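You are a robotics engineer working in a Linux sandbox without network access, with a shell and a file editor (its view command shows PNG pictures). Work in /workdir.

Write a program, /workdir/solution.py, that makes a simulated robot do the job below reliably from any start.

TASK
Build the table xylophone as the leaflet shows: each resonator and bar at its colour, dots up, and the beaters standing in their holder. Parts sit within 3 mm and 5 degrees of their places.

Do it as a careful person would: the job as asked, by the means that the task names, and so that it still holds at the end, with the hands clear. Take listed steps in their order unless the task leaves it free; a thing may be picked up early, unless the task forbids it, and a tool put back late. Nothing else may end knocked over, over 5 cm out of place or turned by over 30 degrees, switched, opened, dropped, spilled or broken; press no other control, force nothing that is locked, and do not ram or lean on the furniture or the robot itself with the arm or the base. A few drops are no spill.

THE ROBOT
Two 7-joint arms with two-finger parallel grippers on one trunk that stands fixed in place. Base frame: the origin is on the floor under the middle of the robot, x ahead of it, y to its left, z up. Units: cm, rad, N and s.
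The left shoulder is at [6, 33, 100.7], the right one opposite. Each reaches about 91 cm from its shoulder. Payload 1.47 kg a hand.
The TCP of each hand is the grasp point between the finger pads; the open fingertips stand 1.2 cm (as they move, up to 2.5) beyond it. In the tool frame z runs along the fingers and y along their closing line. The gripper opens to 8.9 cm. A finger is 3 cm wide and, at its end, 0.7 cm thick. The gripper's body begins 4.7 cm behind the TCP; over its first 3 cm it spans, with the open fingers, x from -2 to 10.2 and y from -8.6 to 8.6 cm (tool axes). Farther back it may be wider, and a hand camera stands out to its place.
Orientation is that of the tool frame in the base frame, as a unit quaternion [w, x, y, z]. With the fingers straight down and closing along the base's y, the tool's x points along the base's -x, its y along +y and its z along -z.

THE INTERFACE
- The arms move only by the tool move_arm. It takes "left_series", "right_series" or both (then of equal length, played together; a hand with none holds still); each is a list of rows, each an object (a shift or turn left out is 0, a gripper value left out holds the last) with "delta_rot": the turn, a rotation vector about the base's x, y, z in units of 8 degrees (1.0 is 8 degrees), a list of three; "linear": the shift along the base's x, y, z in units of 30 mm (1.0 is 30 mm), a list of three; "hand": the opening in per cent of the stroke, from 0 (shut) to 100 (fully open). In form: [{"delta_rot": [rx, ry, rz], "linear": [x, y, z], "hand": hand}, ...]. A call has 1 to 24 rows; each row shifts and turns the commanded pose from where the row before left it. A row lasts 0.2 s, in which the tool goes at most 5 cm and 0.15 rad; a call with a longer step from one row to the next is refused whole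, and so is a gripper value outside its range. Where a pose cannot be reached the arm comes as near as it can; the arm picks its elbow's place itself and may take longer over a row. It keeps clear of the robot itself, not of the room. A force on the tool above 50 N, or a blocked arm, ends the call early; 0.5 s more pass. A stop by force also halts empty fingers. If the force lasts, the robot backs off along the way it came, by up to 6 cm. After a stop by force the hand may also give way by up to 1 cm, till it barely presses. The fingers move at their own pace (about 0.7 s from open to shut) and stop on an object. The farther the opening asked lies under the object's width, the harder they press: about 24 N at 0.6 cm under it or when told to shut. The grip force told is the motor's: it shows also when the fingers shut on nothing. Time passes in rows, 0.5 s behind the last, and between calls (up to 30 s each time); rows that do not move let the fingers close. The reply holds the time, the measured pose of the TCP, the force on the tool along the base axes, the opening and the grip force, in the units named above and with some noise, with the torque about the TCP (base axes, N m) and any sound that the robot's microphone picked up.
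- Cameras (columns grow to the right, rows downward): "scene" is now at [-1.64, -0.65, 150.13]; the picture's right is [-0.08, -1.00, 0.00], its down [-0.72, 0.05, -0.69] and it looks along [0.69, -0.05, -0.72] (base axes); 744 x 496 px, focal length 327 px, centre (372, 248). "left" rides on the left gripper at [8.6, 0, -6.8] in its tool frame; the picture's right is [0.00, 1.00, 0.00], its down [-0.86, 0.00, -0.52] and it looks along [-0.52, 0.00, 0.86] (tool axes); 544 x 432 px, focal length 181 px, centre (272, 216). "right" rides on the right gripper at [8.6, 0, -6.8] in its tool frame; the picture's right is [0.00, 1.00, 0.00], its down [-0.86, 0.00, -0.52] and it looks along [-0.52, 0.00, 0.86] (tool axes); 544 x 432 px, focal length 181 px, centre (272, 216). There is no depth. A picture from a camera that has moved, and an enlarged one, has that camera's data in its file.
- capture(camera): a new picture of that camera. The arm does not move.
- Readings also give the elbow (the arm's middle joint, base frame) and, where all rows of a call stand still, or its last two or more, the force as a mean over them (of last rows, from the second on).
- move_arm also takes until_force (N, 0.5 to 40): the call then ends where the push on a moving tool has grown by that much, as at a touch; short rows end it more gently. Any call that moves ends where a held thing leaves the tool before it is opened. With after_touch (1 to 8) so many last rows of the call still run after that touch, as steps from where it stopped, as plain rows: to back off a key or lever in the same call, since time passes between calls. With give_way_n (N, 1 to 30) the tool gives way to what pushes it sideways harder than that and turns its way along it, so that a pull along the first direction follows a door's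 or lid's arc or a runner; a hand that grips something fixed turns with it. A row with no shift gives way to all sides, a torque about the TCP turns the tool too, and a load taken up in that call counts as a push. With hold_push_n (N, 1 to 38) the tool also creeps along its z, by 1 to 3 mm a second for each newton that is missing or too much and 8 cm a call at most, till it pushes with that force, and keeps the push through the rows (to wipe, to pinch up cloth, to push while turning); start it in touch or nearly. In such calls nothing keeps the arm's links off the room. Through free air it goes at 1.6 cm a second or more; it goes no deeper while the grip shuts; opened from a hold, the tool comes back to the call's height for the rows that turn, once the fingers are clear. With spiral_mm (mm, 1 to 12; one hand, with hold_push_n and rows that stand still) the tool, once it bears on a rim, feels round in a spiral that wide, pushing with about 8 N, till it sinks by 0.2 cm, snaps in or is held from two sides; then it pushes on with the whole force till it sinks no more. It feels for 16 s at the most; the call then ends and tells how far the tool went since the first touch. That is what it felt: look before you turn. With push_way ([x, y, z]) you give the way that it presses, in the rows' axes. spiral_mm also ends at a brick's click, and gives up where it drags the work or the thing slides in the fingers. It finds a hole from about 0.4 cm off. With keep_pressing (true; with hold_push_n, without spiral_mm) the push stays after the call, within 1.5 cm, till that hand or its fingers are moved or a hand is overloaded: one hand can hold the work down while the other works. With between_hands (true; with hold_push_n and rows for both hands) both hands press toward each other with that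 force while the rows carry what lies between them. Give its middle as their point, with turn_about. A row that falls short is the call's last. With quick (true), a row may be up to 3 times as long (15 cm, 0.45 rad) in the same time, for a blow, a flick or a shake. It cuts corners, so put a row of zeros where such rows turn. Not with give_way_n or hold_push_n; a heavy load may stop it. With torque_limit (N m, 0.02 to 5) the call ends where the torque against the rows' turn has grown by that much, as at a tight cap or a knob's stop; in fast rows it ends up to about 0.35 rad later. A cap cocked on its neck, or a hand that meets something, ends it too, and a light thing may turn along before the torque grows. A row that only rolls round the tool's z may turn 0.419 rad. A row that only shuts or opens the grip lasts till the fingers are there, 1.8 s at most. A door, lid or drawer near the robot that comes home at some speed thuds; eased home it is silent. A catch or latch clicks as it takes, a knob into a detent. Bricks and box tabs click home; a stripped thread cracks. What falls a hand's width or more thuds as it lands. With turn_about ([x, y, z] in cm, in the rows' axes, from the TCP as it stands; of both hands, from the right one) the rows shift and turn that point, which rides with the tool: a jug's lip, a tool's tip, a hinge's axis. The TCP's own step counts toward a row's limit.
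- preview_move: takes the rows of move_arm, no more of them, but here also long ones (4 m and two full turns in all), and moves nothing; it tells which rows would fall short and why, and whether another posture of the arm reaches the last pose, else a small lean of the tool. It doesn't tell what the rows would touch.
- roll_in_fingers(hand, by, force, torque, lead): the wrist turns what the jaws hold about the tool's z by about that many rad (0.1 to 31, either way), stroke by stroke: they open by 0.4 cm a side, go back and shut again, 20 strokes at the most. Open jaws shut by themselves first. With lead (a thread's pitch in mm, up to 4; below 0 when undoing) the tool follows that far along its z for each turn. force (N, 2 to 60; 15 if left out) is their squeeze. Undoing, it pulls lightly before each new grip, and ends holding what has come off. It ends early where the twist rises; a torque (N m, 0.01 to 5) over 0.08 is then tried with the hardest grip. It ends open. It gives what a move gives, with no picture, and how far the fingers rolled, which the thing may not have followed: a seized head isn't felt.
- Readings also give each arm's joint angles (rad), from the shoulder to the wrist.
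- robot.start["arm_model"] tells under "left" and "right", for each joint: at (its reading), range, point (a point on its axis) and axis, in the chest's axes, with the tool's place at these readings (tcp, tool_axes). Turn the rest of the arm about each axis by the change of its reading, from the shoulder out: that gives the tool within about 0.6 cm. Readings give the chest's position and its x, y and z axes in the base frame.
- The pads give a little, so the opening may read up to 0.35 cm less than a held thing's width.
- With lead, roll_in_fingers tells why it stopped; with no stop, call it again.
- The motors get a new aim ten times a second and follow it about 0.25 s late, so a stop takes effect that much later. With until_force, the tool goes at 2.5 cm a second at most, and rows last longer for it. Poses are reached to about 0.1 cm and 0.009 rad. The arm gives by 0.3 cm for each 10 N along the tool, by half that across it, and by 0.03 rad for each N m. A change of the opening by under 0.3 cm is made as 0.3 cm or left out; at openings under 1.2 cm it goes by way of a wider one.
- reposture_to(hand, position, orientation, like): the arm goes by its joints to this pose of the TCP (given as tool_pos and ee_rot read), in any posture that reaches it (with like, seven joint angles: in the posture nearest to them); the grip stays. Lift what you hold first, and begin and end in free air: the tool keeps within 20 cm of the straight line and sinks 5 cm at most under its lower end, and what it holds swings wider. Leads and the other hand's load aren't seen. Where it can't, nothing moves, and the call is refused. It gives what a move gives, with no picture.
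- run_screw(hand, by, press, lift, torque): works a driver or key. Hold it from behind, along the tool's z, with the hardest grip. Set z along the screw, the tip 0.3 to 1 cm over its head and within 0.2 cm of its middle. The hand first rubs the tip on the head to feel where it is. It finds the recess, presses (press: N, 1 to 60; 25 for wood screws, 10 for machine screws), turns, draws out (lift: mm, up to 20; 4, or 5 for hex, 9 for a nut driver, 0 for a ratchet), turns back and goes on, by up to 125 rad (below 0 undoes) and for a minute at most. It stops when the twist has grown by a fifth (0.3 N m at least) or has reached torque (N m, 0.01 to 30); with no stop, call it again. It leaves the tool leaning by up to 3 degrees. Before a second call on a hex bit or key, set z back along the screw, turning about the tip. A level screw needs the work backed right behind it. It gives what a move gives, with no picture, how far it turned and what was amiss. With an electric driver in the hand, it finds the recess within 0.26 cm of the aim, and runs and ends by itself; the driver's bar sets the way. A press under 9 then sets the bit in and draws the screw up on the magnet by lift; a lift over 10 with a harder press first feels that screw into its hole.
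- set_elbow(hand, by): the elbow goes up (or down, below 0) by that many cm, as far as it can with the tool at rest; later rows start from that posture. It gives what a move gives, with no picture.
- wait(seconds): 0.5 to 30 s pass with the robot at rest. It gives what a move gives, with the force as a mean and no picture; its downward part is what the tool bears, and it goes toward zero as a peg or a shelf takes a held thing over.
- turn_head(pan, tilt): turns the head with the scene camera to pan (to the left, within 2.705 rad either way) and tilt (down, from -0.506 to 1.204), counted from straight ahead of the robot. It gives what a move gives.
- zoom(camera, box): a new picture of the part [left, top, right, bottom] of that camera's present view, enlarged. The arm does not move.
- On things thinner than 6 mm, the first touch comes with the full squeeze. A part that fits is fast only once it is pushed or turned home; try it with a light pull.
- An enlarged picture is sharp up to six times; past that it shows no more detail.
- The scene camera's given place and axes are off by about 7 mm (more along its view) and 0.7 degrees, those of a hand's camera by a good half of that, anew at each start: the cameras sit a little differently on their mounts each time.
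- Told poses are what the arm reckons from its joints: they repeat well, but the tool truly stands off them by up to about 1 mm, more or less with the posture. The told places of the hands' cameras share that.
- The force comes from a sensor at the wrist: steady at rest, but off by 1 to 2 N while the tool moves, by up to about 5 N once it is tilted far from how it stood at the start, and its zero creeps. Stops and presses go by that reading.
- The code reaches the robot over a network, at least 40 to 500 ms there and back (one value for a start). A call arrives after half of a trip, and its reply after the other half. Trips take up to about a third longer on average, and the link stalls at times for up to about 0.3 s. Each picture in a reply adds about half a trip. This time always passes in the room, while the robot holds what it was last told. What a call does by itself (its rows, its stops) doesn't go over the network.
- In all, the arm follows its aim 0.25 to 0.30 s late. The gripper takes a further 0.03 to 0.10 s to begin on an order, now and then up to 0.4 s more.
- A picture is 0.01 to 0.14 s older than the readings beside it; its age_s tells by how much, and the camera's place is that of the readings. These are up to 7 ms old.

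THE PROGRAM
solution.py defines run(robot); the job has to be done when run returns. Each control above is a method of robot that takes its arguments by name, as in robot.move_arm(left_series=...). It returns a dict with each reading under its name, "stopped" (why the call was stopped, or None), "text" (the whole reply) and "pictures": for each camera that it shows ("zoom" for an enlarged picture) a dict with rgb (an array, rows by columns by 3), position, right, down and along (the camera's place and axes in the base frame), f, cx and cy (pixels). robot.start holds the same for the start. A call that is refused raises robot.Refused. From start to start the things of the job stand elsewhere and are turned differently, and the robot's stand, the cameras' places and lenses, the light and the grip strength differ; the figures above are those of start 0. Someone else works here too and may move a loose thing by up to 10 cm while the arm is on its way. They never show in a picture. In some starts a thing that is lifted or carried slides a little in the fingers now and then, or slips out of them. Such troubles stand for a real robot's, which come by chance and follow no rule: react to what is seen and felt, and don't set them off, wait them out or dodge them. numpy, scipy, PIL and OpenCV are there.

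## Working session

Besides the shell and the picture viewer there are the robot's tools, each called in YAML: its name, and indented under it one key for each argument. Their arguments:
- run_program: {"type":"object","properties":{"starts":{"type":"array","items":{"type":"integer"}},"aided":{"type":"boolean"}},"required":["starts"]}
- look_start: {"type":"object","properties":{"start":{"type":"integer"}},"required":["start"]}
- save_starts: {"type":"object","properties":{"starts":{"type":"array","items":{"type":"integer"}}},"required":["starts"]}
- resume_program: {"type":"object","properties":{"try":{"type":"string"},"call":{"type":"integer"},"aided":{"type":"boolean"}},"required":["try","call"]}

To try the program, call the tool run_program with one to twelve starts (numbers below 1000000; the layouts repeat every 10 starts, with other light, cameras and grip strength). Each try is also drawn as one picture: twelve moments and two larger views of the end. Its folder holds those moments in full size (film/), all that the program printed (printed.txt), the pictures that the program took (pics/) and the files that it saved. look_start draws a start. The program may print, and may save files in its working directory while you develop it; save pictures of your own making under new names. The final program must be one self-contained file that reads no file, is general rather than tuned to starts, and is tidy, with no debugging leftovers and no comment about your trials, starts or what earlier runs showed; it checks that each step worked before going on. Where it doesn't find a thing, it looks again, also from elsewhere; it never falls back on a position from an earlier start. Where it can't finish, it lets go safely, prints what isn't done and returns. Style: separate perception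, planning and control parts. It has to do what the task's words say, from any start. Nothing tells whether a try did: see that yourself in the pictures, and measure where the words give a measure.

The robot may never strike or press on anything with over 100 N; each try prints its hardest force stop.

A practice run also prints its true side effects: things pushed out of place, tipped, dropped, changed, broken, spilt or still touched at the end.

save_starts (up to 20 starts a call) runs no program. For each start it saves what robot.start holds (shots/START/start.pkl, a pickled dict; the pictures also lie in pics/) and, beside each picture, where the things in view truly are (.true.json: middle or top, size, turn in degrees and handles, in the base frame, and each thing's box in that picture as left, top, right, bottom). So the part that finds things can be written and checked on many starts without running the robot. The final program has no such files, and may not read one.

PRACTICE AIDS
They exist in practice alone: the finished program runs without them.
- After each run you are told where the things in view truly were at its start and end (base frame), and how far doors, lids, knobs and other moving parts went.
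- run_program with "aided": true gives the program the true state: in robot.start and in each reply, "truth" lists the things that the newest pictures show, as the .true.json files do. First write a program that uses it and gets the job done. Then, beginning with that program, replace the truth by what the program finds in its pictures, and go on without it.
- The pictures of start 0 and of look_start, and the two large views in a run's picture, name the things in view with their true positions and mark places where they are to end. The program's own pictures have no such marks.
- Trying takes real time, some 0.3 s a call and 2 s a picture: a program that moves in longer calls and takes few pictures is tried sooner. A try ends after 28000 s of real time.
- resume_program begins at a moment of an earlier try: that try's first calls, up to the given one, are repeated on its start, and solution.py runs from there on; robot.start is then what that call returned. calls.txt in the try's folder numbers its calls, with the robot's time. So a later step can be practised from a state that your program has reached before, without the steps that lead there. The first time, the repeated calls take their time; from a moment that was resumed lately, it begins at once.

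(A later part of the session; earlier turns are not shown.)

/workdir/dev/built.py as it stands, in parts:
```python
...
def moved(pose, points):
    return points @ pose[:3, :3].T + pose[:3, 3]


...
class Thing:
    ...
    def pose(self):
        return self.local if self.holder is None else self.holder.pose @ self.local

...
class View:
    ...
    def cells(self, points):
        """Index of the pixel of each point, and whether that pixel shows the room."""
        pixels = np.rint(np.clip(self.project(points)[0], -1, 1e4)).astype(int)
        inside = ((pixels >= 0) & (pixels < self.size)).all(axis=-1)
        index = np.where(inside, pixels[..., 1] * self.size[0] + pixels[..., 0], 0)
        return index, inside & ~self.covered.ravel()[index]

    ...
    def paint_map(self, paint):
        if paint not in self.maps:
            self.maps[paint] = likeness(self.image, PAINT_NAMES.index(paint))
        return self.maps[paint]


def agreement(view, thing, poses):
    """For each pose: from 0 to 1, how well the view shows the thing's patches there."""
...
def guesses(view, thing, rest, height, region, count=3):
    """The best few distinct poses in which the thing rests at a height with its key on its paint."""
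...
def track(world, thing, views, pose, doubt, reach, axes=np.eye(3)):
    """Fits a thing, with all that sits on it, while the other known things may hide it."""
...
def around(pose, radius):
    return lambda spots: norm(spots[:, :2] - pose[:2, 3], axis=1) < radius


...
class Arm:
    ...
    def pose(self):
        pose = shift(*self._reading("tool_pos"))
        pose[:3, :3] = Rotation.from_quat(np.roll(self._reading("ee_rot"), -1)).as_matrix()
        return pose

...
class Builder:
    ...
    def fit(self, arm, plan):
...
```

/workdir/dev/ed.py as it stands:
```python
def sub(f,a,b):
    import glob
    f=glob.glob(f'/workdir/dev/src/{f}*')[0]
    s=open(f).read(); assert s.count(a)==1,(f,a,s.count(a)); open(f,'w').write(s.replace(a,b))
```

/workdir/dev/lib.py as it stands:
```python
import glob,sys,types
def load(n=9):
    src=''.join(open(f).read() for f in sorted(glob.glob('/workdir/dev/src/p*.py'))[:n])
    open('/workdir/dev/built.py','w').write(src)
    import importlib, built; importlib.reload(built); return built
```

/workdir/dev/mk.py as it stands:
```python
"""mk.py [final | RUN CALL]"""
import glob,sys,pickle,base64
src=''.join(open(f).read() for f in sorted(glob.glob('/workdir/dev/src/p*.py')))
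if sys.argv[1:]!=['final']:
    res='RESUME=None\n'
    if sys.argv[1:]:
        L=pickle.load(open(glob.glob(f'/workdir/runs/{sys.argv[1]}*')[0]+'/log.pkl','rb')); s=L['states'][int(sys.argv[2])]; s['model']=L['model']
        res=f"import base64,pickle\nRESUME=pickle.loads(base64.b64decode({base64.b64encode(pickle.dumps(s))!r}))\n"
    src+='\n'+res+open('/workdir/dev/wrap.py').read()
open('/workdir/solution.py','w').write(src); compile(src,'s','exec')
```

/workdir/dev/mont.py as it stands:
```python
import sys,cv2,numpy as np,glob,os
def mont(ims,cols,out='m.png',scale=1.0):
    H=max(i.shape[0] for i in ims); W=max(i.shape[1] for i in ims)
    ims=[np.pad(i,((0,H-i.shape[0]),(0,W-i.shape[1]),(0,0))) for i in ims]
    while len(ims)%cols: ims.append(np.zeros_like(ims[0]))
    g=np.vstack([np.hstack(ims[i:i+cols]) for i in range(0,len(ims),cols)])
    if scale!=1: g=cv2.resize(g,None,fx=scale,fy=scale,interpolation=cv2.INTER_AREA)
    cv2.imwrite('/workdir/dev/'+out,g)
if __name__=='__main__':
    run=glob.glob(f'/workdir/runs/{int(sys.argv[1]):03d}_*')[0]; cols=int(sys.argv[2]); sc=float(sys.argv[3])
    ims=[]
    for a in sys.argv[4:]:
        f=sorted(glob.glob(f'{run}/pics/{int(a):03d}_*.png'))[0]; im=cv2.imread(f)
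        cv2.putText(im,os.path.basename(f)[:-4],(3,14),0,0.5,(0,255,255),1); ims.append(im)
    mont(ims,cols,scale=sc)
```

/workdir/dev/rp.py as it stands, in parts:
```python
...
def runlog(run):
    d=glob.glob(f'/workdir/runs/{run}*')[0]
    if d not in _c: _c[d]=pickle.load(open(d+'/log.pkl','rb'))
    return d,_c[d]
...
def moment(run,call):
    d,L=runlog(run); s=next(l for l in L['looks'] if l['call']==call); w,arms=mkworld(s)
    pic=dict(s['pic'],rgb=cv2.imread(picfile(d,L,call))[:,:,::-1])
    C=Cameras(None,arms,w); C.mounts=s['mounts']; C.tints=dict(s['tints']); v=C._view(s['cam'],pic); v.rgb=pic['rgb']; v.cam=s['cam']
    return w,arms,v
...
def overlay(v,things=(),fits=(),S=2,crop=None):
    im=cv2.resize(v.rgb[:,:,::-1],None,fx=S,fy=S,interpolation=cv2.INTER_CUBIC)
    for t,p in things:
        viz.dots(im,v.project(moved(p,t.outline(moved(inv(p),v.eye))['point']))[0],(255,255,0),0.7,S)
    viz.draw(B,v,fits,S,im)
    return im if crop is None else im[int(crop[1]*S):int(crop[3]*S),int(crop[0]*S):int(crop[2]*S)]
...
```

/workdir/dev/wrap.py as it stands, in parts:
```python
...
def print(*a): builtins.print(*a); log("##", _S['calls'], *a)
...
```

View /workdir/dev/m.png

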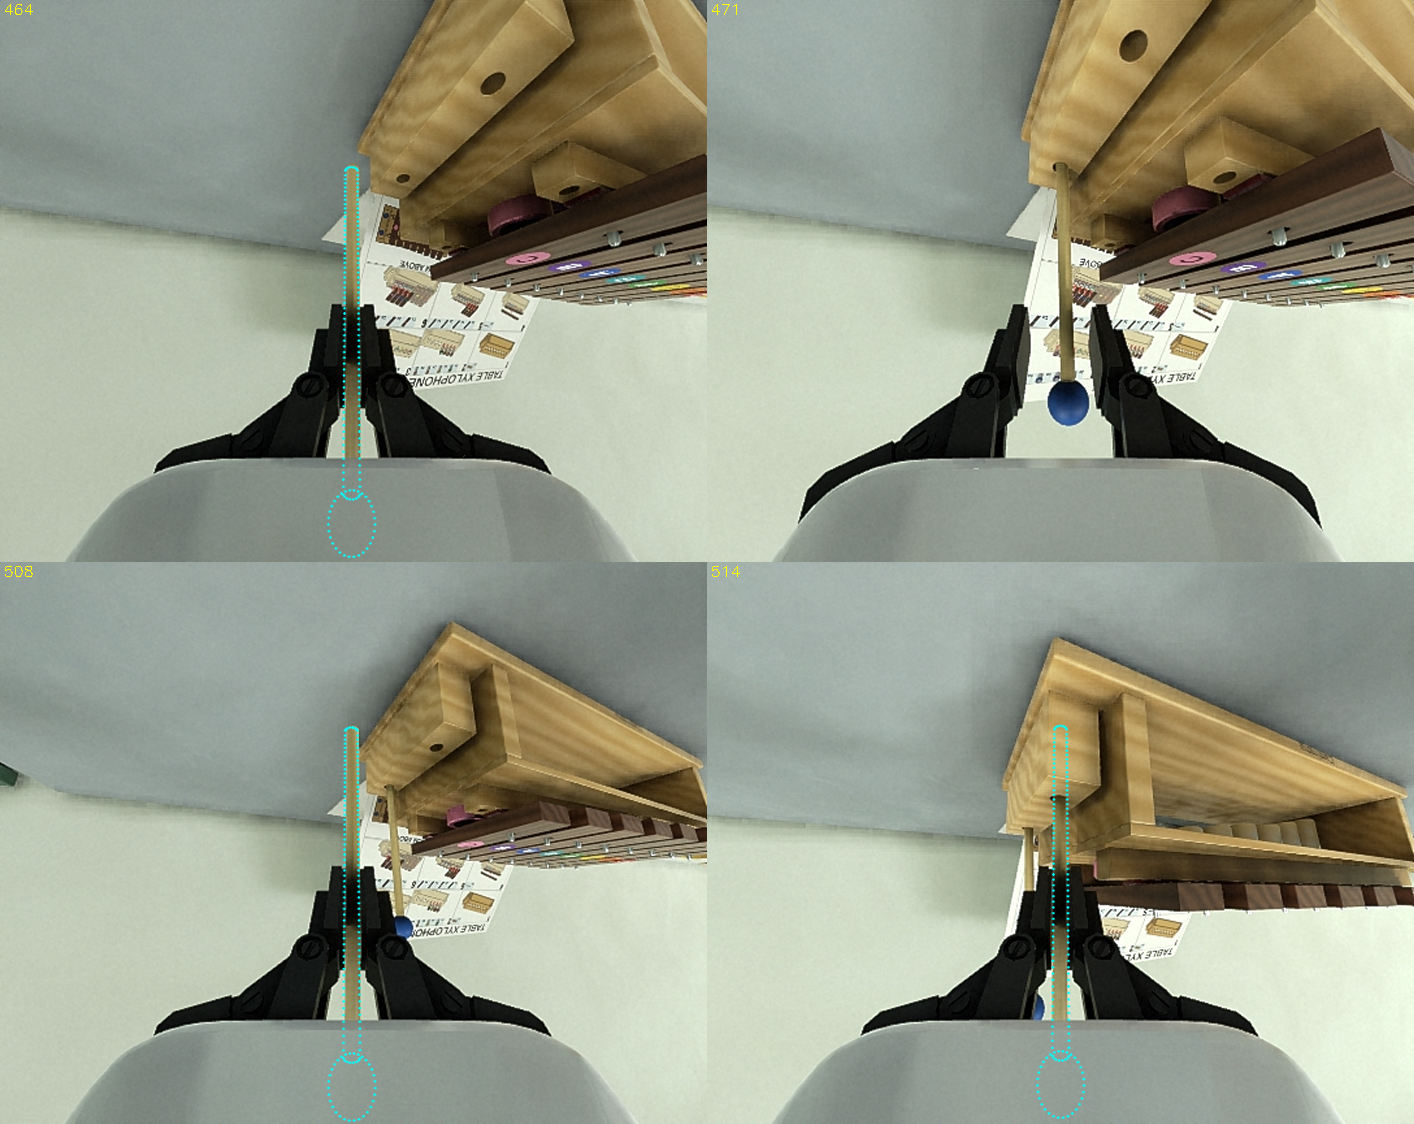

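View /workdir/runs/015_start0/film.png

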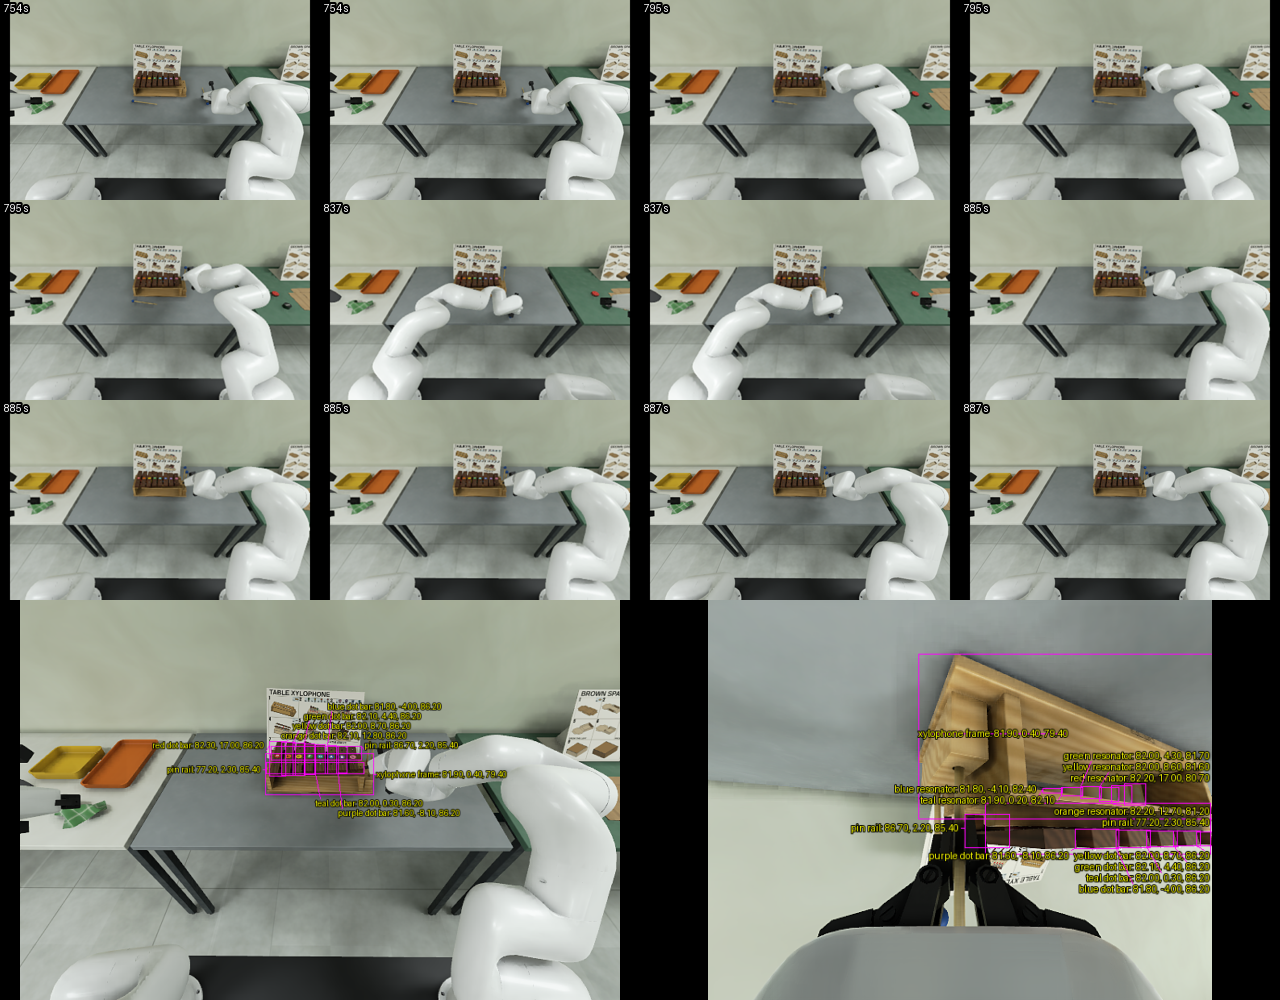

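```bash
cd /workdir/dev; export OMP_NUM_THREADS=1
python3 - <<'E'
from ed import sub
sub('p3','''    fit = track(world, part, [view], gripped, doubt, 0.4, axes)
''','''    fit = track(world, part, [view], gripped, doubt, 0.4, axes)
    if fit.marks[0].sought < 20:
        return gripped
''')
E
python3 mk.py
```

```text
(no output)
```

run_program:
  starts: [21,22,23,24,25,26]

```text
start 21: the program ran to its end; ended at 18 s after 10 calls; force stops 0; side effects: none; picture: runs/016_start21/film.png
truly, at the start (base frame, cm): xylophone frame middle [82.3, 0.8, 79.4], turned -92.0 degrees; pin rail middle [54.9, 1.2, 76.0], turned -88.0 degrees; pin rail middle [59.8, -0.3, 76.0], turned -93.0 degrees; red resonator middle [59.0, -32.1, 78.1], turned 69.0 degrees; red dot bar middle [74.0, 26.6, 74.7], turned -91.0 degrees; orange resonator middle [55.2, 31.7, 77.6], turned 94.0 degrees; orange dot bar middle [74.2, -38.2, 74.7], turned -98.0 degrees; yellow resonator middle [53.7, -44.4, 77.2], turned 98.0 degrees; yellow dot bar middle [75.9, 38.4, 74.7], turned -96.0 degrees; green resonator middle [58.3, 46.2, 77.1], turned 126.0 degrees; green dot bar middle [79.3, -25.8, 74.7], turned -94.0 degrees; teal resonator middle [65.1, -26.9, 76.7], turned 73.0 degrees; teal dot bar middle [76.3, -49.0, 74.7], turned -63.0 degrees; blue resonator middle [62.1, 33.8, 76.4], turned 55.0 degrees; blue dot bar middle [76.1, 32.0, 74.7], turned -90.0 degrees; purple resonator middle [57.0, -38.6, 76.2], turned 109.0 degrees
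truly, at the end (base frame, cm): xylophone frame middle [82.3, 0.8, 79.4], turned -92.0 degrees; pin rail middle [54.9, 1.2, 76.0], turned -88.0 degrees; pin rail middle [59.8, -0.3, 76.0], turned -93.0 degrees; red resonator middle [59.0, -32.1, 78.1], turned 69.0 degrees; red dot bar middle [74.0, 26.6, 74.7], turned -91.0 degrees; orange resonator middle [55.2, 31.7, 77.6], turned 94.0 degrees; orange dot bar middle [74.2, -38.2, 74.7], turned -98.0 degrees; yellow resonator middle [53.7, -44.4, 77.2], turned 98.0 degrees; yellow dot bar middle [75.9, 38.4, 74.7], turned -96.0 degrees; green resonator middle [58.3, 46.2, 77.1], turned 126.0 degrees; green dot bar middle [79.3, -25.8, 74.7], turned -94.0 degrees; teal resonator middle [65.1, -26.9, 76.7], turned 73.0 degrees; teal dot bar middle [76.3, -49.0, 74.7], turned -63.0 degrees; blue resonator middle [62.1, 33.8, 76.4], turned 55.0 degrees; blue dot bar middle [76.1, 32.0, 74.7], turned -90.0 degrees; purple resonator middle [57.0, -38.6, 76.2], turned 109.0 degrees
Stopped: the left camera doesn't see the frame
Not in place: red resonator, orange resonator, yellow resonator, green resonator, teal resonator, blue resonator, purple resonator, pink resonator, pin rail 1, pin rail 2, red bar, orange bar, yellow bar, green bar, teal bar, blue bar, purple bar, pink bar, beater 1, beater 2

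start 22: the program ran to its end; ended at 814 s after 459 calls; force stops 0; side effects: none; picture: runs/016_start22/film.png
truly, at the start (base frame, cm): xylophone frame middle [77.9, 1.2, 79.4], turned -93.0 degrees; pin rail middle [51.8, -0.8, 76.0], turned -90.0 degrees; pin rail middle [60.6, 1.9, 76.0], turned -92.0 degrees; red resonator middle [57.0, -31.4, 78.1], turned 95.0 degrees; red dot bar middle [73.2, 27.0, 74.7], turned -91.0 degrees; orange resonator middle [54.1, 32.4, 77.6], turned 88.0 degrees; orange dot bar middle [74.2, -39.1, 74.7], turned -92.0 degrees; yellow resonator middle [55.2, -46.1, 77.2], turned 82.0 degrees; yellow dot bar middle [76.0, 38.5, 74.7], turned -86.0 degrees; green resonator middle [54.3, 46.0, 77.1], turned 54.0 degrees; green dot bar middle [75.8, -26.2, 74.7], turned -89.0 degrees; teal resonator middle [57.4, -19.9, 76.7], turned 94.0 degrees; teal dot bar middle [78.0, -49.0, 74.7], turned -121.0 degrees; blue resonator middle [60.9, 37.5, 76.4], turned 93.0 degrees; blue dot bar middle [76.7, 32.6, 74.7], turned -87.0 degrees; purple resonator middle [59.0, -38.6, 76.2], turned 76.0 degrees
truly, at the end (base frame, cm): xylophone frame middle [77.9, 1.2, 79.4], turned -93.0 degrees; pin rail middle [82.8, 2.7, 85.4], turned -97.0 degrees; pin rail middle [73.3, 3.3, 85.4], turned -90.0 degrees; red resonator middle [78.9, 17.6, 80.7], turned 114.0 degrees; red dot bar middle [78.9, 17.8, 86.2], turned -93.0 degrees; orange dot bar middle [78.6, 13.6, 86.2], turned -93.0 degrees; yellow resonator middle [78.3, 9.3, 81.6], turned 125.0 degrees; yellow dot bar middle [78.3, 9.4, 86.2], turned -93.0 degrees; green dot bar middle [78.1, 5.2, 86.2], turned -93.0 degrees; teal resonator middle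 [77.8, 1.0, 82.1], turned 98.0 degrees; teal dot bar middle [77.9, 1.0, 86.2], turned -93.0 degrees; blue dot bar middle [77.6, -3.2, 86.2], turned -93.0 degrees; purple resonator middle [77.4, -7.5, 82.6], turned 110.0 degrees; purple dot bar middle [77.3, -7.4, 86.2], turned -93.0 degrees; pink resonator middle [77.1, -11.7, 82.8], turned 107.0 degrees; pink dot bar middle [77.1, -11.5, 86.2], turned -93.0 degrees
beater 2: things aren't where they were
Stopped: no way was found for the beater 1
Not in place: beater 1

start 23: the program ran to its end; ended at 31 s after 15 calls; force stops 0; side effects: none; picture: runs/016_start23/film.png
truly, at the start (base frame, cm): xylophone frame middle [78.9, -0.9, 79.4], turned -85.0 degrees; pin rail middle [56.2, 0.0, 76.0], turned -89.0 degrees; pin rail middle [60.4, -0.1, 76.0], turned -88.0 degrees; red resonator middle [57.8, -32.7, 78.1], turned 76.0 degrees; red dot bar middle [73.1, 26.6, 74.7], turned -94.0 degrees; orange resonator middle [67.0, 33.3, 77.6], turned 94.0 degrees; orange dot bar middle [77.5, -38.9, 74.7], turned -91.0 degrees; yellow resonator middle [60.1, -48.3, 77.2], turned 114.0 degrees; yellow dot bar middle [72.7, 38.3, 74.7], turned -90.0 degrees; green resonator middle [53.2, 36.8, 77.1], turned 102.0 degrees; green dot bar middle [75.0, -26.4, 74.7], turned -86.0 degrees; teal resonator middle [61.2, -26.3, 76.7], turned 101.0 degrees; teal dot bar middle [75.9, -45.0, 74.7], turned -96.0 degrees; blue resonator middle [57.7, 42.7, 76.4], turned 73.0 degrees; blue dot bar middle [83.5, 33.0, 74.7], turned -89.0 degrees; purple resonator middle [61.8, -39.7, 76.2], turned 61.0 degrees
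truly, at the end (base frame, cm): xylophone frame middle [78.9, -0.9, 79.4], turned -85.0 degrees; pin rail middle [56.2, 0.0, 76.0], turned -89.0 degrees; pin rail middle [60.4, -0.1, 76.0], turned -88.0 degrees; red resonator middle [57.8, -32.7, 78.1], turned 76.0 degrees; red dot bar middle [73.1, 26.6, 74.7], turned -94.0 degrees; orange resonator middle [67.0, 33.3, 77.6], turned 94.0 degrees; orange dot bar middle [77.5, -38.9, 74.7], turned -91.0 degrees; yellow resonator middle [60.1, -48.3, 77.2], turned 114.0 degrees; yellow dot bar middle [72.7, 38.3, 74.7], turned -90.0 degrees; green resonator middle [53.2, 36.8, 77.1], turned 102.0 degrees; green dot bar middle [75.0, -26.4, 74.7], turned -86.0 degrees; teal resonator middle [61.2, -26.3, 76.7], turned 101.0 degrees; teal dot bar middle [75.9, -45.0, 74.7], turned -96.0 degrees; blue resonator middle [57.7, 42.7, 76.4], turned 73.0 degrees; blue dot bar middle [83.5, 33.0, 74.7], turned -89.0 degrees; purple resonator middle [61.8, -39.7, 76.2], turned 61.0 degrees
Stopped: the right camera doesn't see the frame
Not in place: red resonator, orange resonator, yellow resonator, green resonator, teal resonator, blue resonator, purple resonator, pink resonator, pin rail 1, pin rail 2, red bar, orange bar, yellow bar, green bar, teal bar, blue bar, purple bar, pink bar, beater 1, beater 2

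start 24: the program ran to its end; ended at 17 s after 10 calls; force stops 0; side effects: none; picture: runs/016_start24/film.png
truly, at the start (base frame, cm): xylophone frame middle [83.5, 0.1, 79.4], turned -91.0 degrees; pin rail middle [54.2, -10.5, 76.0], turned -89.0 degrees; pin rail middle [60.0, 0.9, 76.0], turned -87.0 degrees; red resonator middle [57.8, -32.8, 78.1], turned 89.0 degrees; red dot bar middle [75.1, 25.9, 74.7], turned -92.0 degrees; orange resonator middle [52.7, 26.6, 77.6], turned 96.0 degrees; orange dot bar middle [73.1, -39.0, 74.7], turned -87.0 degrees; yellow resonator middle [53.3, -45.1, 77.2], turned 85.0 degrees; yellow dot bar middle [79.2, 39.0, 74.7], turned -90.0 degrees; green resonator middle [53.0, 40.9, 77.1], turned 95.0 degrees; green dot bar middle [73.2, -26.6, 74.7], turned -93.0 degrees; teal resonator middle [59.6, -22.0, 76.7], turned 102.0 degrees; teal dot bar middle [70.7, -47.4, 74.7], turned -75.0 degrees; blue resonator middle [60.4, 33.9, 76.4], turned 74.0 degrees; blue dot bar middle [73.1, 31.4, 74.7], turned -92.0 degrees; purple resonator middle [58.7, -42.3, 76.2], turned 83.0 degrees
truly, at the end (base frame, cm): xylophone frame middle [83.5, 0.1, 79.4], turned -91.0 degrees; pin rail middle [54.2, -10.5, 76.0], turned -89.0 degrees; pin rail middle [60.0, 0.9, 76.0], turned -87.0 degrees; red resonator middle [57.8, -32.8, 78.1], turned 89.0 degrees; red dot bar middle [75.1, 25.9, 74.7], turned -92.0 degrees; orange resonator middle [52.7, 26.6, 77.6], turned 96.0 degrees; orange dot bar middle [73.1, -39.0, 74.7], turned -87.0 degrees; yellow resonator middle [53.3, -45.1, 77.2], turned 85.0 degrees; yellow dot bar middle [79.2, 39.0, 74.7], turned -90.0 degrees; green resonator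 middle [53.0, 40.9, 77.1], turned 95.0 degrees; green dot bar middle [73.2, -26.6, 74.7], turned -93.0 degrees; teal resonator middle [59.6, -22.0, 76.7], turned 102.0 degrees; teal dot bar middle [70.7, -47.4, 74.7], turned -75.0 degrees; blue resonator middle [60.4, 33.9, 76.4], turned 74.0 degrees; blue dot bar middle [73.1, 31.4, 74.7], turned -92.0 degrees; purple resonator middle [58.7, -42.3, 76.2], turned 83.0 degrees
Stopped: the left camera doesn't see the frame
Not in place: red resonator, orange resonator, yellow resonator, green resonator, teal resonator, blue resonator, purple resonator, pink resonator, pin rail 1, pin rail 2, red bar, orange bar, yellow bar, green bar, teal bar, blue bar, purple bar, pink bar, beater 1, beater 2

start 25: the program ran to its end; ended at 108 s after 75 calls; force stops 0; side effects: xylo tube red is still touched; picture: runs/016_start25/film.png
truly, at the start (base frame, cm): xylophone frame middle [77.4, -0.8, 79.4], turned -90.0 degrees; pin rail middle [55.1, -0.6, 76.0], turned -87.0 degrees; pin rail middle [61.6, 0.5, 76.0], turned -90.0 degrees; red resonator middle [53.2, -28.5, 78.1], turned 100.0 degrees; red dot bar middle [78.0, 26.2, 74.7], turned -94.0 degrees; orange resonator middle [62.2, 31.5, 77.6], turned 84.0 degrees; orange dot bar middle [77.4, -37.2, 74.7], turned -91.0 degrees; yellow resonator middle [58.5, -48.9, 77.2], turned 89.0 degrees; yellow dot bar middle [82.0, 38.3, 74.7], turned -97.0 degrees; green resonator middle [57.1, 49.1, 77.1], turned 63.0 degrees; green dot bar middle [74.4, -25.9, 74.7], turned -88.0 degrees; teal resonator middle [63.0, -32.6, 76.7], turned 114.0 degrees; teal dot bar middle [73.4, -47.0, 74.7], turned -102.0 degrees; blue resonator middle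 [53.0, 29.5, 76.4], turned 85.0 degrees; blue dot bar middle [77.4, 32.0, 74.7], turned -90.0 degrees; purple resonator middle [56.0, -38.2, 76.2], turned 90.0 degrees
truly, at the end (base frame, cm): xylophone frame middle [77.4, -0.8, 79.4], turned -90.0 degrees; pin rail middle [55.1, -0.6, 76.0], turned -87.0 degrees; pin rail middle [61.6, 0.5, 76.0], turned -90.0 degrees; red resonator middle [77.3, 15.8, 88.4], turned 126.0 degrees; red dot bar middle [78.0, 26.2, 74.7], turned -94.0 degrees; orange resonator middle [62.2, 31.5, 77.6], turned 84.0 degrees; orange dot bar middle [77.4, -37.2, 74.7], turned -91.0 degrees; yellow resonator middle [58.5, -48.9, 77.2], turned 89.0 degrees; yellow dot bar middle [82.0, 38.3, 74.7], turned -97.0 degrees; green resonator middle [57.1, 49.1, 77.1], turned 63.0 degrees; green dot bar middle [74.4, -25.9, 74.7], turned -88.0 degrees; teal resonator middle [63.0, -32.6, 76.7], turned 114.0 degrees; teal dot bar middle [73.4, -47.0, 74.7], turned -102.0 degrees; blue resonator middle [53.0, 29.5, 76.4], turned 85.0 degrees; blue dot bar middle [77.4, 32.0, 74.7], turned -90.0 degrees; purple resonator middle [56.0, -38.2, 76.2], turned 90.0 degrees
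red resonator: the red resonator doesn't go in
Stopped: the red resonator doesn't go in
Not in place: red resonator, orange resonator, yellow resonator, green resonator, teal resonator, blue resonator, purple resonator, pink resonator, pin rail 1, pin rail 2, red bar, orange bar, yellow bar, green bar, teal bar, blue bar, purple bar, pink bar, beater 1, beater 2

start 26: the program ran to its end; ended at 9 s after 6 calls; force stops 0; side effects: none; picture: runs/016_start26/film.png
truly, at the start (base frame, cm): xylophone frame middle [78.8, -0.6, 79.4], turned -88.0 degrees; pin rail middle [56.4, 2.7, 76.0], turned -89.0 degrees; pin rail middle [61.3, -0.1, 76.0], turned -91.0 degrees; red resonator middle [56.9, -31.1, 78.1], turned 91.0 degrees; red dot bar middle [75.8, 27.1, 74.7], turned -88.0 degrees; orange resonator middle [60.2, 31.4, 77.6], turned 93.0 degrees; orange dot bar middle [76.6, -38.6, 74.7], turned -90.0 degrees; yellow resonator middle [71.1, -53.0, 77.2], turned 75.0 degrees; yellow dot bar middle [75.8, 38.1, 74.7], turned -82.0 degrees; green resonator middle [58.8, 44.5, 77.1], turned 100.0 degrees; green dot bar middle [78.0, -26.4, 74.7], turned -93.0 degrees; teal resonator middle [56.2, -20.4, 76.7], turned 108.0 degrees; teal dot bar middle [77.8, -44.7, 74.7], turned -84.0 degrees; blue resonator middle [61.3, 39.1, 76.4], turned 85.0 degrees; blue dot bar middle [75.0, 32.1, 74.7], turned -90.0 degrees; purple resonator middle [65.1, -45.1, 76.2], turned 78.0 degrees
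truly, at the end (base frame, cm): xylophone frame middle [78.8, -0.6, 79.4], turned -88.0 degrees; pin rail middle [56.4, 2.7, 76.0], turned -89.0 degrees; pin rail middle [61.3, -0.1, 76.0], turned -91.0 degrees; red resonator middle [56.9, -31.1, 78.1], turned 91.0 degrees; red dot bar middle [75.8, 27.1, 74.7], turned -88.0 degrees; orange resonator middle [60.2, 31.4, 77.6], turned 93.0 degrees; orange dot bar middle [76.6, -38.6, 74.7], turned -90.0 degrees; yellow resonator middle [71.1, -53.0, 77.2], turned 75.0 degrees; yellow dot bar middle [75.8, 38.1, 74.7], turned -82.0 degrees; green resonator middle [58.8, 44.5, 77.1], turned 100.0 degrees; green dot bar middle [78.0, -26.4, 74.7], turned -93.0 degrees; teal resonator middle [56.2, -20.4, 76.7], turned 108.0 degrees; teal dot bar middle [77.8, -44.7, 74.7], turned -84.0 degrees; blue resonator middle [61.3, 39.1, 76.4], turned 85.0 degrees; blue dot bar middle [75.0, 32.1, 74.7], turned -90.0 degrees; purple resonator middle [65.1, -45.1, 76.2], turned 78.0 degrees
Stopped: reposture_to was refused: it found no way there; nothing moved
Not in place: red resonator, orange resonator, yellow resonator, green resonator, teal resonator, blue resonator, purple resonator, pink resonator, pin rail 1, pin rail 2, red bar, orange bar, yellow bar, green bar, teal bar, blue bar, purple bar, pink bar, beater 1, beater 2
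```

```bash
cd /workdir/dev; export OMP_NUM_THREADS=1; for s in 21 23 24 26; do echo "--- $s"; cut -c1-170 ../runs/016_start$s/out.txt | grep -v "Not in"; done; python3 - <<'E'
from rp import *
ims=[]
for r,c in (('016_start21',10),('016_start21',8),('016_start24',10),('016_start23',15)):
    w,a,v=moment(r,c); print(r,c,v.cam,w.table_height,w.frame.pose[:3,3],runlog(r)[1]['end']['tints'])
    ims.append(overlay(v,[(w.frame,w.frame.pose)],S=1.3))
mont(ims,2)
E
```

```text
--- 21
   1 t3 repo l n0 [ 37.96  56.03 108.03] az-0.2 p45.2 r0.3 w8.89 F[-0.5, 1.2, -0.5]   
   2 t5 repo r n0 [ 37.99 -56.05 107.93] az0.1 p45.0 r0.0 w8.89 F[1.4, -0.3, 2.7]   
   4 look scene
   5 look scene
   6 t13 repo l n0 [ 60.02  15.92 105.24] az-34.9 p40.1 r-0.2 w8.89 F[-0.8, 0.8, -0.6]   
   7 t15 move l n6 [72.31 15.85 97.68] az-35.1 p39.9 r0.3 w8.89 F[-0.8, 0.8, -0.8]   
   8 look left
   9 t18 move l n10 [73.26  4.95 95.76] az-20.1 p45.1 r30.2 w8.89 F[-0.5, 1.5, -0.9]   
  10 look left
## 10 Stopped: the left camera doesn't see the frame
cpu 2 calls 10
--- 23
   1 t3 repo l n0 [ 38.    56.02 108.03] az-0.1 p45.0 r0.1 w8.88 F[0.1, 0.5, 0.0]   
   2 t6 repo r n0 [ 37.96 -56.07 108.04] az0.3 p45.0 r-0.2 w8.88 F[0.1, 0.1, -0.1]   
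   4 look scene
   5 look scene
   6 t13 repo l n0 [ 60.01  14.86 106.77] az-35.2 p39.9 r-0.0 w8.88 F[-0.1, 0.5, -0.4]   
   7 t15 move l n5 [69.62 14.76 99.04] az-35.0 p40.2 r0.1 w8.88 F[-0.1, 0.4, -0.3]   
   8 look left
   9 t18 move l n10 [70.64  3.77 97.08] az-19.7 p45.1 r30.0 w8.88 F[-0.1, 0.2, -0.2]   
  10 look left
  11 t21 move l n9 [ 60.     3.76 106.05] az-19.5 p45.2 r30.1 w8.88 F[-0.2, 0.4, -0.2]   
  12 t24 repo l n0 [ 37.94  55.98 108.03] az-0.4 p45.2 r0.2 w8.88 F[-0.4, 0.3, -0.4]   
  13 t28 repo r n0 [ 59.99 -13.   106.08] az34.7 p39.9 r0.2 w8.88 F[0.2, 0.1, 0.0]   
  14 t30 move r n5 [ 69.82 -13.01  98.49] az35.1 p40.2 r-0.1 w8.88 F[0.1, 0.2, 0.0]   
  15 look right
## 15 Stopped: the right camera doesn't see the frame
cpu 2 calls 15
--- 24
   1 t3 repo l n0 [ 38.01  56.01 107.98] az0.1 p44.9 r0.1 w8.88 F[-0.1, 0.1, 0.4]   
   2 t6 repo r n0 [ 38.01 -56.02 108.02] az-0.1 p45.0 r-0.0 w8.88 F[1.2, 0.4, -0.4]   
   4 look scene
   5 look scene
   6 t12 repo l n0 [ 59.95  17.55 106.48] az-34.9 p39.8 r-0.1 w8.88 F[0.0, -0.4, 0.1]   
   7 t14 move l n6 [74.85 17.57 98.85] az-35.1 p40.1 r0.1 w8.88 F[0.0, -0.3, 0.5]   
   8 look left
   9 t17 move l n10 [75.84  6.6  96.87] az-20.0 p45.1 r30.2 w8.88 F[0.0, -0.4, 0.1]   
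  10 look left
## 10 Stopped: the left camera doesn't see the frame
cpu 2 calls 10
--- 26
   1 t3 repo l n0 [ 38.    55.96 108.02] az0.1 p45.1 r-0.1 w8.9 F[1.4, -1.1, 0.4]   
   2 t6 repo r n0 [ 37.97 -56.03 108.01] az0.1 p45.0 r0.0 w8.9 F[0.1, 0.0, 0.3]   
   4 look scene
   5 look scene
## 6 Stopped: reposture_to was refused: it found no way there; nothing moved
cpu 1 calls 6
016_start21 10 left 73.26237798551907 [81.34  1.91 82.7 ] {'scene': array([116.48, 118.92, 112.19], dtype=float32), 'left': array([121.68, 122.47, 115.01], dtype=float32)}
016_start21 8 left 73.26237798551907 [81.34  1.91 82.7 ] {'scene': array([116.48, 118.92, 112.19], dtype=float32), 'left': array([121.68, 122.47, 115.01], dtype=float32)}
016_start24 10 left 74.431818300062 [83.81  3.57 83.87] {'scene': array([ 96.93, 100.48,  92.47], dtype=float32), 'left': array([112.39, 117.54, 107.87], dtype=float32)}
016_start23 15 right 74.07031510693234 [78.82  1.   83.51] {'scene': array([123.05, 127.39, 119.52], dtype=float32), 'left': array([117.71, 121.91, 114.16], dtype=float32), 'right': array([110.59, 117.83, 111.4 ], dtype=float32)}
```

View /workdir/dev/m.png

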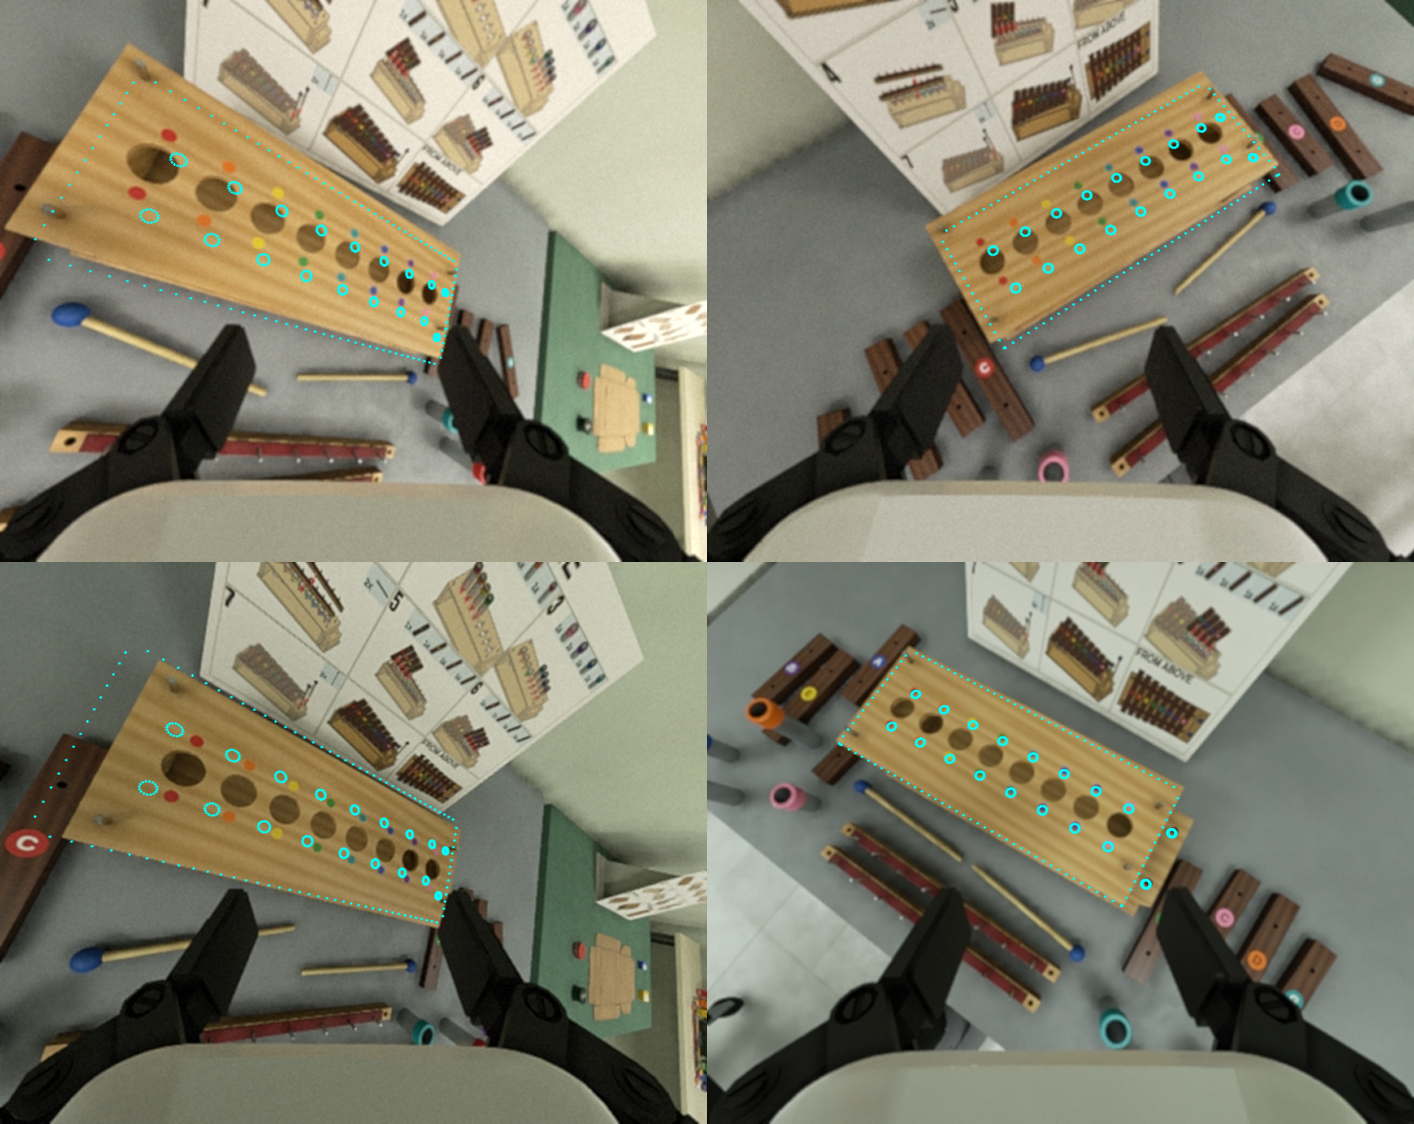

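```bash
cd /workdir/dev; export OMP_NUM_THREADS=1; cat > t18.py <<'E'
from rp import *
for r,c in (('016_start21',10),('016_start21',8),('016_start24',10),('016_start24',8),('016_start23',15),('016_start23',8),('016_start23',10),('016_start25',8),('016_start25',10)):
    w,a,v=moment(r,c); f=w.frame
    opts=[g for h in w.table_height+np.array([0,-1.5,1.5]) for g in guesses(v,f,f.rests[0],h,around(f.pose,16))]
    print(r,c,len(opts))
    for s,p in sorted(opts,key=lambda g:-g[0])[:3]:
        fit=track(w,f,[v],p,(2,2,2,.6,.6,3),0.7); print('   ',round(s,2),p[:3,3],fit.pose[:3,3],'agree',agreement(v,f,fit.pose[None]),'sup',round(fit.support,2),fit.count)
    if opts: p=fit.pose
    else: p=f.pose
    for pa in f.patches[:8]:
        idx,sh=v.cells(moved(p,pa.points)); col=v.image.reshape(-1,3)[idx]; print('      ',pa.paint,cv2.cvtColor(col[None],cv2.COLOR_RGB2HSV)[0].ravel(),v.paint_map(pa.paint).ravel()[idx])
E
python3 t18.py | head -60
```

```text
016_start21 10 0
       red [34.94  0.49  1.33 33.93  0.47  1.35] [0. 0.]
       orange [34.16  0.47  1.38 34.3   0.49  1.17] [0. 0.]
       yellow [34.66  0.49  1.42 33.66  0.54  1.12] [0. 0.]
       green [34.66  0.51  1.41 34.15  0.53  1.16] [0. 0.]
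       teal [34.58  0.46  1.43 33.69  0.56  1.14] [0. 0.]
       blue [35.57  0.43  1.47 32.99  0.62  0.84] [0. 0.]
       purple [35.75  0.41  1.5  33.7   0.51  1.01] [0. 0.]
       pink [35.15  0.43  1.46 33.88  0.55  0.91] [0. 0.]
016_start21 8 1
    0.51 [82.46  2.67 84.2 ] [82.47  2.51 83.78] agree [1.03] sup 0.89 292
       red [7.81 0.74 1.31 8.   0.77 1.29] [1. 1.]
       orange [25.25  0.77  1.58 25.71  0.81  1.54] [1. 1.]
       yellow [48.8   0.73  1.6  48.87  0.76  1.58] [1. 1.]
       green [100.41   0.49   0.96  99.97   0.52   0.93] [1. 1.]
       teal [179.12   0.4    1.   177.39   0.42   0.91] [0.99 1.  ]
       blue [230.86   0.46   1.12 231.37   0.48   1.03] [1. 1.]
       purple [279.4    0.4    1.04 283.54   0.42   0.94] [1. 1.]
       pink [345.05   0.32   1.67 345.58   0.34   1.63] [1. 1.]
016_start24 10 0
       red [35.03  0.54  1.26 33.52  0.48  1.49] [0. 0.]
       orange [34.82  0.5   1.45 33.55  0.53  1.41] [0. 0.]
       yellow [33.47  0.49  1.51 34.88  0.54  1.41] [0. 0.]
       green [35.03  0.54  1.38 34.    0.55  1.39] [0. 0.]
       teal [32.94  0.49  1.47 33.61  0.51  1.42] [0. 0.]
       blue [33.29  0.45  1.53 34.19  0.5   1.39] [0. 0.]
       purple [33.85  0.45  1.46 33.47  0.49  1.4 ] [0. 0.]
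       pink [33.45  0.47  1.43 34.98  0.49  1.37] [0. 0.]
016_start24 8 1
    0.92 [83.55  2.16 83.87] [83.6   2.12 83.63] agree [1.03] sup 0.97 322
       red [6.35 0.75 1.33 6.14 0.78 1.31] [1. 1.]
       orange [23.24  0.79  1.64 23.95  0.82  1.64] [1. 1.]
       yellow [46.72  0.76  1.65 46.27  0.79  1.64] [1. 1.]
       green [105.96   0.49   0.94 103.44   0.55   0.9 ] [1. 1.]
       teal [179.42   0.48   1.02 177.23   0.51   0.94] [1. 1.]
       blue [229.71   0.49   1.14 230.5    0.52   1.05] [1. 1.]
       purple [274.53   0.46   1.09 276.92   0.47   0.98] [1. 1.]
       pink [347.08   0.38   1.84 346.76   0.39   1.78] [1. 1.]
016_start23 15 0
       red [21.12  0.61  1.42 20.37  0.63  1.39] [0. 0.]
       orange [27.07  0.68  1.57 28.32  0.63  1.56] [0.98 0.57]
       yellow [45.48  0.66  1.61 44.3   0.63  1.63] [0.97 0.74]
       green [67.13  0.44  1.05 66.31  0.45  1.11] [0. 0.]
       teal [148.98   0.21   0.99  79.17   0.15   1.18] [0. 0.]
       blue [237.51   0.37   1.04 332.16   0.12   1.16] [0.31 0.  ]
       purple [291.05   0.34   1.   334.29   0.26   1.17] [0.49 0.  ]
       pink [346.9    0.34   1.72 357.63   0.33   1.66] [1. 1.]
016_start23 8 2
    0.89 [78.91  0.65 82.64] [78.63  0.99 83.28] agree [1.03] sup 1.0 358
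    0.52 [78.51  1.45 84.14] [78.63  0.99 83.28] agree [1.03] sup 1.0 359
       red [4.79 0.73 1.38 5.07 0.77 1.38] [1. 1.]
       orange [23.9   0.79  1.65 24.6   0.81  1.65] [1. 1.]
       yellow [48.43  0.75  1.67 48.61  0.78  1.67] [1. 1.]
       green [108.69   0.49   0.98 109.06   0.53   0.94] [1. 1.]
       teal [181.31   0.52   1.04 180.84   0.57   0.96] [1. 1.]
       blue [227.03   0.56   1.17 225.98   0.58   1.07] [1. 1.]
       purple [272.91   0.47   1.07 274.58   0.5    0.98] [1. 1.]
       pink [343.06   0.36   1.7  344.2    0.38   1.66] [1. 1.]
016_start23 10 2
    0.51 [78.51  1.05 84.14] [78.71  0.77 83.37] agree [1.02] sup 0.99 354
```

```bash
cd /workdir/dev; export OMP_NUM_THREADS=1; cut -c1-150 ../runs/016_start25/out.txt | tail -n +24 | head -60; grep -A3 -i "refus" ../runs/016_start26/calls.txt | cut -c1-400; tail -3 ../runs/016_start26/calls.txt | cut -c1-400
```

```text
  27 look scene
  29 look scene
  30 look scene
  31 look scene
  32 look scene
== 32 cpu17 red resonator left c0.3/0.0  pick [ 52.54 -27.84  83.67] az-45.3 p50.0 r0.0 o5.0 place [76.38 15.99 86.42] az-19.5 p50.0 r0.0
  33 t60 repo l n0 [ 52.57 -27.78 106.02] az-45.2 p50.1 r0.0 w8.87 F[0.6, -0.5, -0.5]   
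  34 t63 move l n7 [ 52.5  -27.96  92.77] az-45.9 p49.9 r0.1 w5.0 F[0.4, -0.3, -0.4]   
  35 look left
       follow_loose red resonator [ 0.09 -0.04 -0.01 -0.   -0.    0.  ] s0.98 n99
  36 t65 move l n6 [ 52.6  -27.98  86.16] az-45.7 p49.8 r0.1 w5.0 F[0.6, -0.1, -0.3]   
  37 look left
       follow_loose red resonator [-0.02 -0.01 -0.02 -0.   -0.    0.  ] s1.00 n101
  38 t66 move l n2 [ 52.61 -27.97  86.19] az-45.7 p49.8 r0.1 w5.0 F[0.5, 0.0, 0.0]   
  39 t68 move l n8 [ 52.62 -27.96  83.62] az-45.6 p49.8 r-0.0 w5.0 F[0.5, -0.2, -0.3] G  
  40 t70 move l n1 [ 52.62 -27.98  83.65] az-45.7 p49.8 r0.1 w3.37 F[0.2, 0.0, -0.1]   
  41 t72 move l n3 [ 52.61 -28.    85.56] az-45.7 p50.0 r0.0 w3.37 F[0.3, -0.5, -0.7]   
  42 t77 move l n22 [76.38 15.92 94.37] az-19.6 p49.9 r0.0 w3.37 F[0.6, -0.6, -0.8]   
  43 look left
       follow_held red resonator [-0.01 -0.04 -0.02 -0.    0.   -0.  ] s1.00 n86
       follow_frame frame [ 0.03 -0.02  0.06  0.07  0.06 -0.03] s1.00 n281
  44 t78 move l n2 [76.52 15.87 93.66] az-19.6 p49.9 r0.0 w3.37 F[0.6, 0.0, -0.7]   
  45 look left
       follow_held red resonator [ 0.02 -0.03 -0.01  0.    0.01  0.  ] s1.00 n87
       follow_frame frame [ 0.03  0.    0.06  0.03  0.11 -0.01] s0.99 n280
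  46 t80 move l n2 [76.51 15.88 93.65] az-19.6 p49.9 r0.0 w3.37 F[0.5, -0.2, -0.5]   
  47 t81 move l n2 [76.46 15.96 93.53] az-19.5 p49.8 r-0.0 w3.37 F[0.4, -0.2, -0.5]   
  48 t83 move l n24 [76.49 15.91 92.61] az-19.5 p49.7 r-0.0 w3.37 F[0.7, -0.6, 0.3] G stopped in row 9 (left hand): the force on the tool changed by a
  49 look left
       follow_held red resonator [ 0.04 -0.   -0.02  0.   -0.   -0.  ] s0.98 n84
  50 t84 move l n2 [76.49 15.97 93.92] az-19.5 p49.7 r-0.0 w3.37 F[0.7, -0.1, -0.8]   
  51 look left
       follow_held red resonator [ 0.03 -0.04  0.01 -0.   -0.   -0.  ] s1.00 n87
       follow_frame frame [-0.01 -0.01  0.05  0.06  0.1   0.  ] s1.00 n285
  52 t86 move l n2 [76.45 16.06 93.62] az-19.5 p49.7 r-0.0 w3.37 F[0.5, -0.1, -0.7]   
  53 t87 move l n2 [76.52 15.97 93.63] az-19.5 p49.7 r-0.0 w3.37 F[0.6, 0.1, -0.8]   
  54 t89 move l n24 [76.56 15.9  92.61] az-19.5 p49.7 r-0.0 w3.37 F[0.3, 0.1, 0.0] G stopped in row 9 (left hand): the force on the tool changed by as
  55 look left
       follow_held red resonator [ 0.02 -0.04 -0.01  0.   -0.   -0.  ] s0.98 n85
  56 t90 move l n2 [76.57 15.98 93.93] az-19.5 p49.7 r-0.0 w3.37 F[0.5, -0.1, -0.8]   
  57 look left
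       follow_held red resonator [ 0.05 -0.05  0.    0.    0.    0.  ] s1.00 n87
       follow_frame frame [ 0.03  0.01  0.06  0.06  0.08 -0.  ] s0.99 n283
  58 t92 move l n2 [76.48 16.04 93.62] az-19.5 p49.7 r-0.0 w3.37 F[0.6, -0.3, -0.7]   
  59 t94 move l n24 [76.52 16.06 93.  ] az-19.4 p49.7 r-0.2 w3.37 F[0.4, 0.0, -0.1] G stopped in row 7 (left hand): the force on the tool changed by a
  60 look left
       follow_held red resonator [ 0.01 -0.03 -0.01  0.    0.01  0.  ] s1.00 n87
  61 t95 move l n2 [76.47 16.04 93.92] az-19.5 p49.7 r-0.0 w3.37 F[0.4, -0.2, -0.9]   
  62 look left
       follow_held red resonator [ 0.03 -0.03 -0.03  0.    0.01  0.  ] s1.00 n87
       follow_frame frame [-0.03  0.01  0.03  0.06  0.09 -0.02] s1.00 n288
  63 t96 move l n2 [76.47 15.94 93.6 ] az-19.9 p49.6 r0.3 w3.37 F[0.6, -0.1, -0.8]   
  64 t97 move l n2 [76.54 16.07 93.61] az-19.9 p49.6 r0.3 w3.37 F[0.6, -0.6, -0.6]   
  65 t99 move l n24 [76.5  15.98 92.61] az-20.1 p49.9 r0.5 w3.37 F[1.7, -1.8, 0.0] G stopped in row 9 (left hand): the force on the tool changed by as
  66 look left
       follow_held red resonator [ 0.01 -0.01 -0.03  0.    0.   -0.  ] s0.98 n85
  67 t101 move l n2 [76.48 16.09 93.92] az-19.9 p49.6 r0.3 w3.37 F[0.6, 0.1, -0.9]   
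  68 look left
       follow_held red resonator [ 0.01 -0.05  0.    0.    0.01 -0.  ] s1.00 n87
       follow_frame frame [ 0.   -0.02  0.05  0.05  0.05  0.02] s0.99 n284
3 7.2 s turn_head
4 7.4 s capture
5 7.6 s zoom
```

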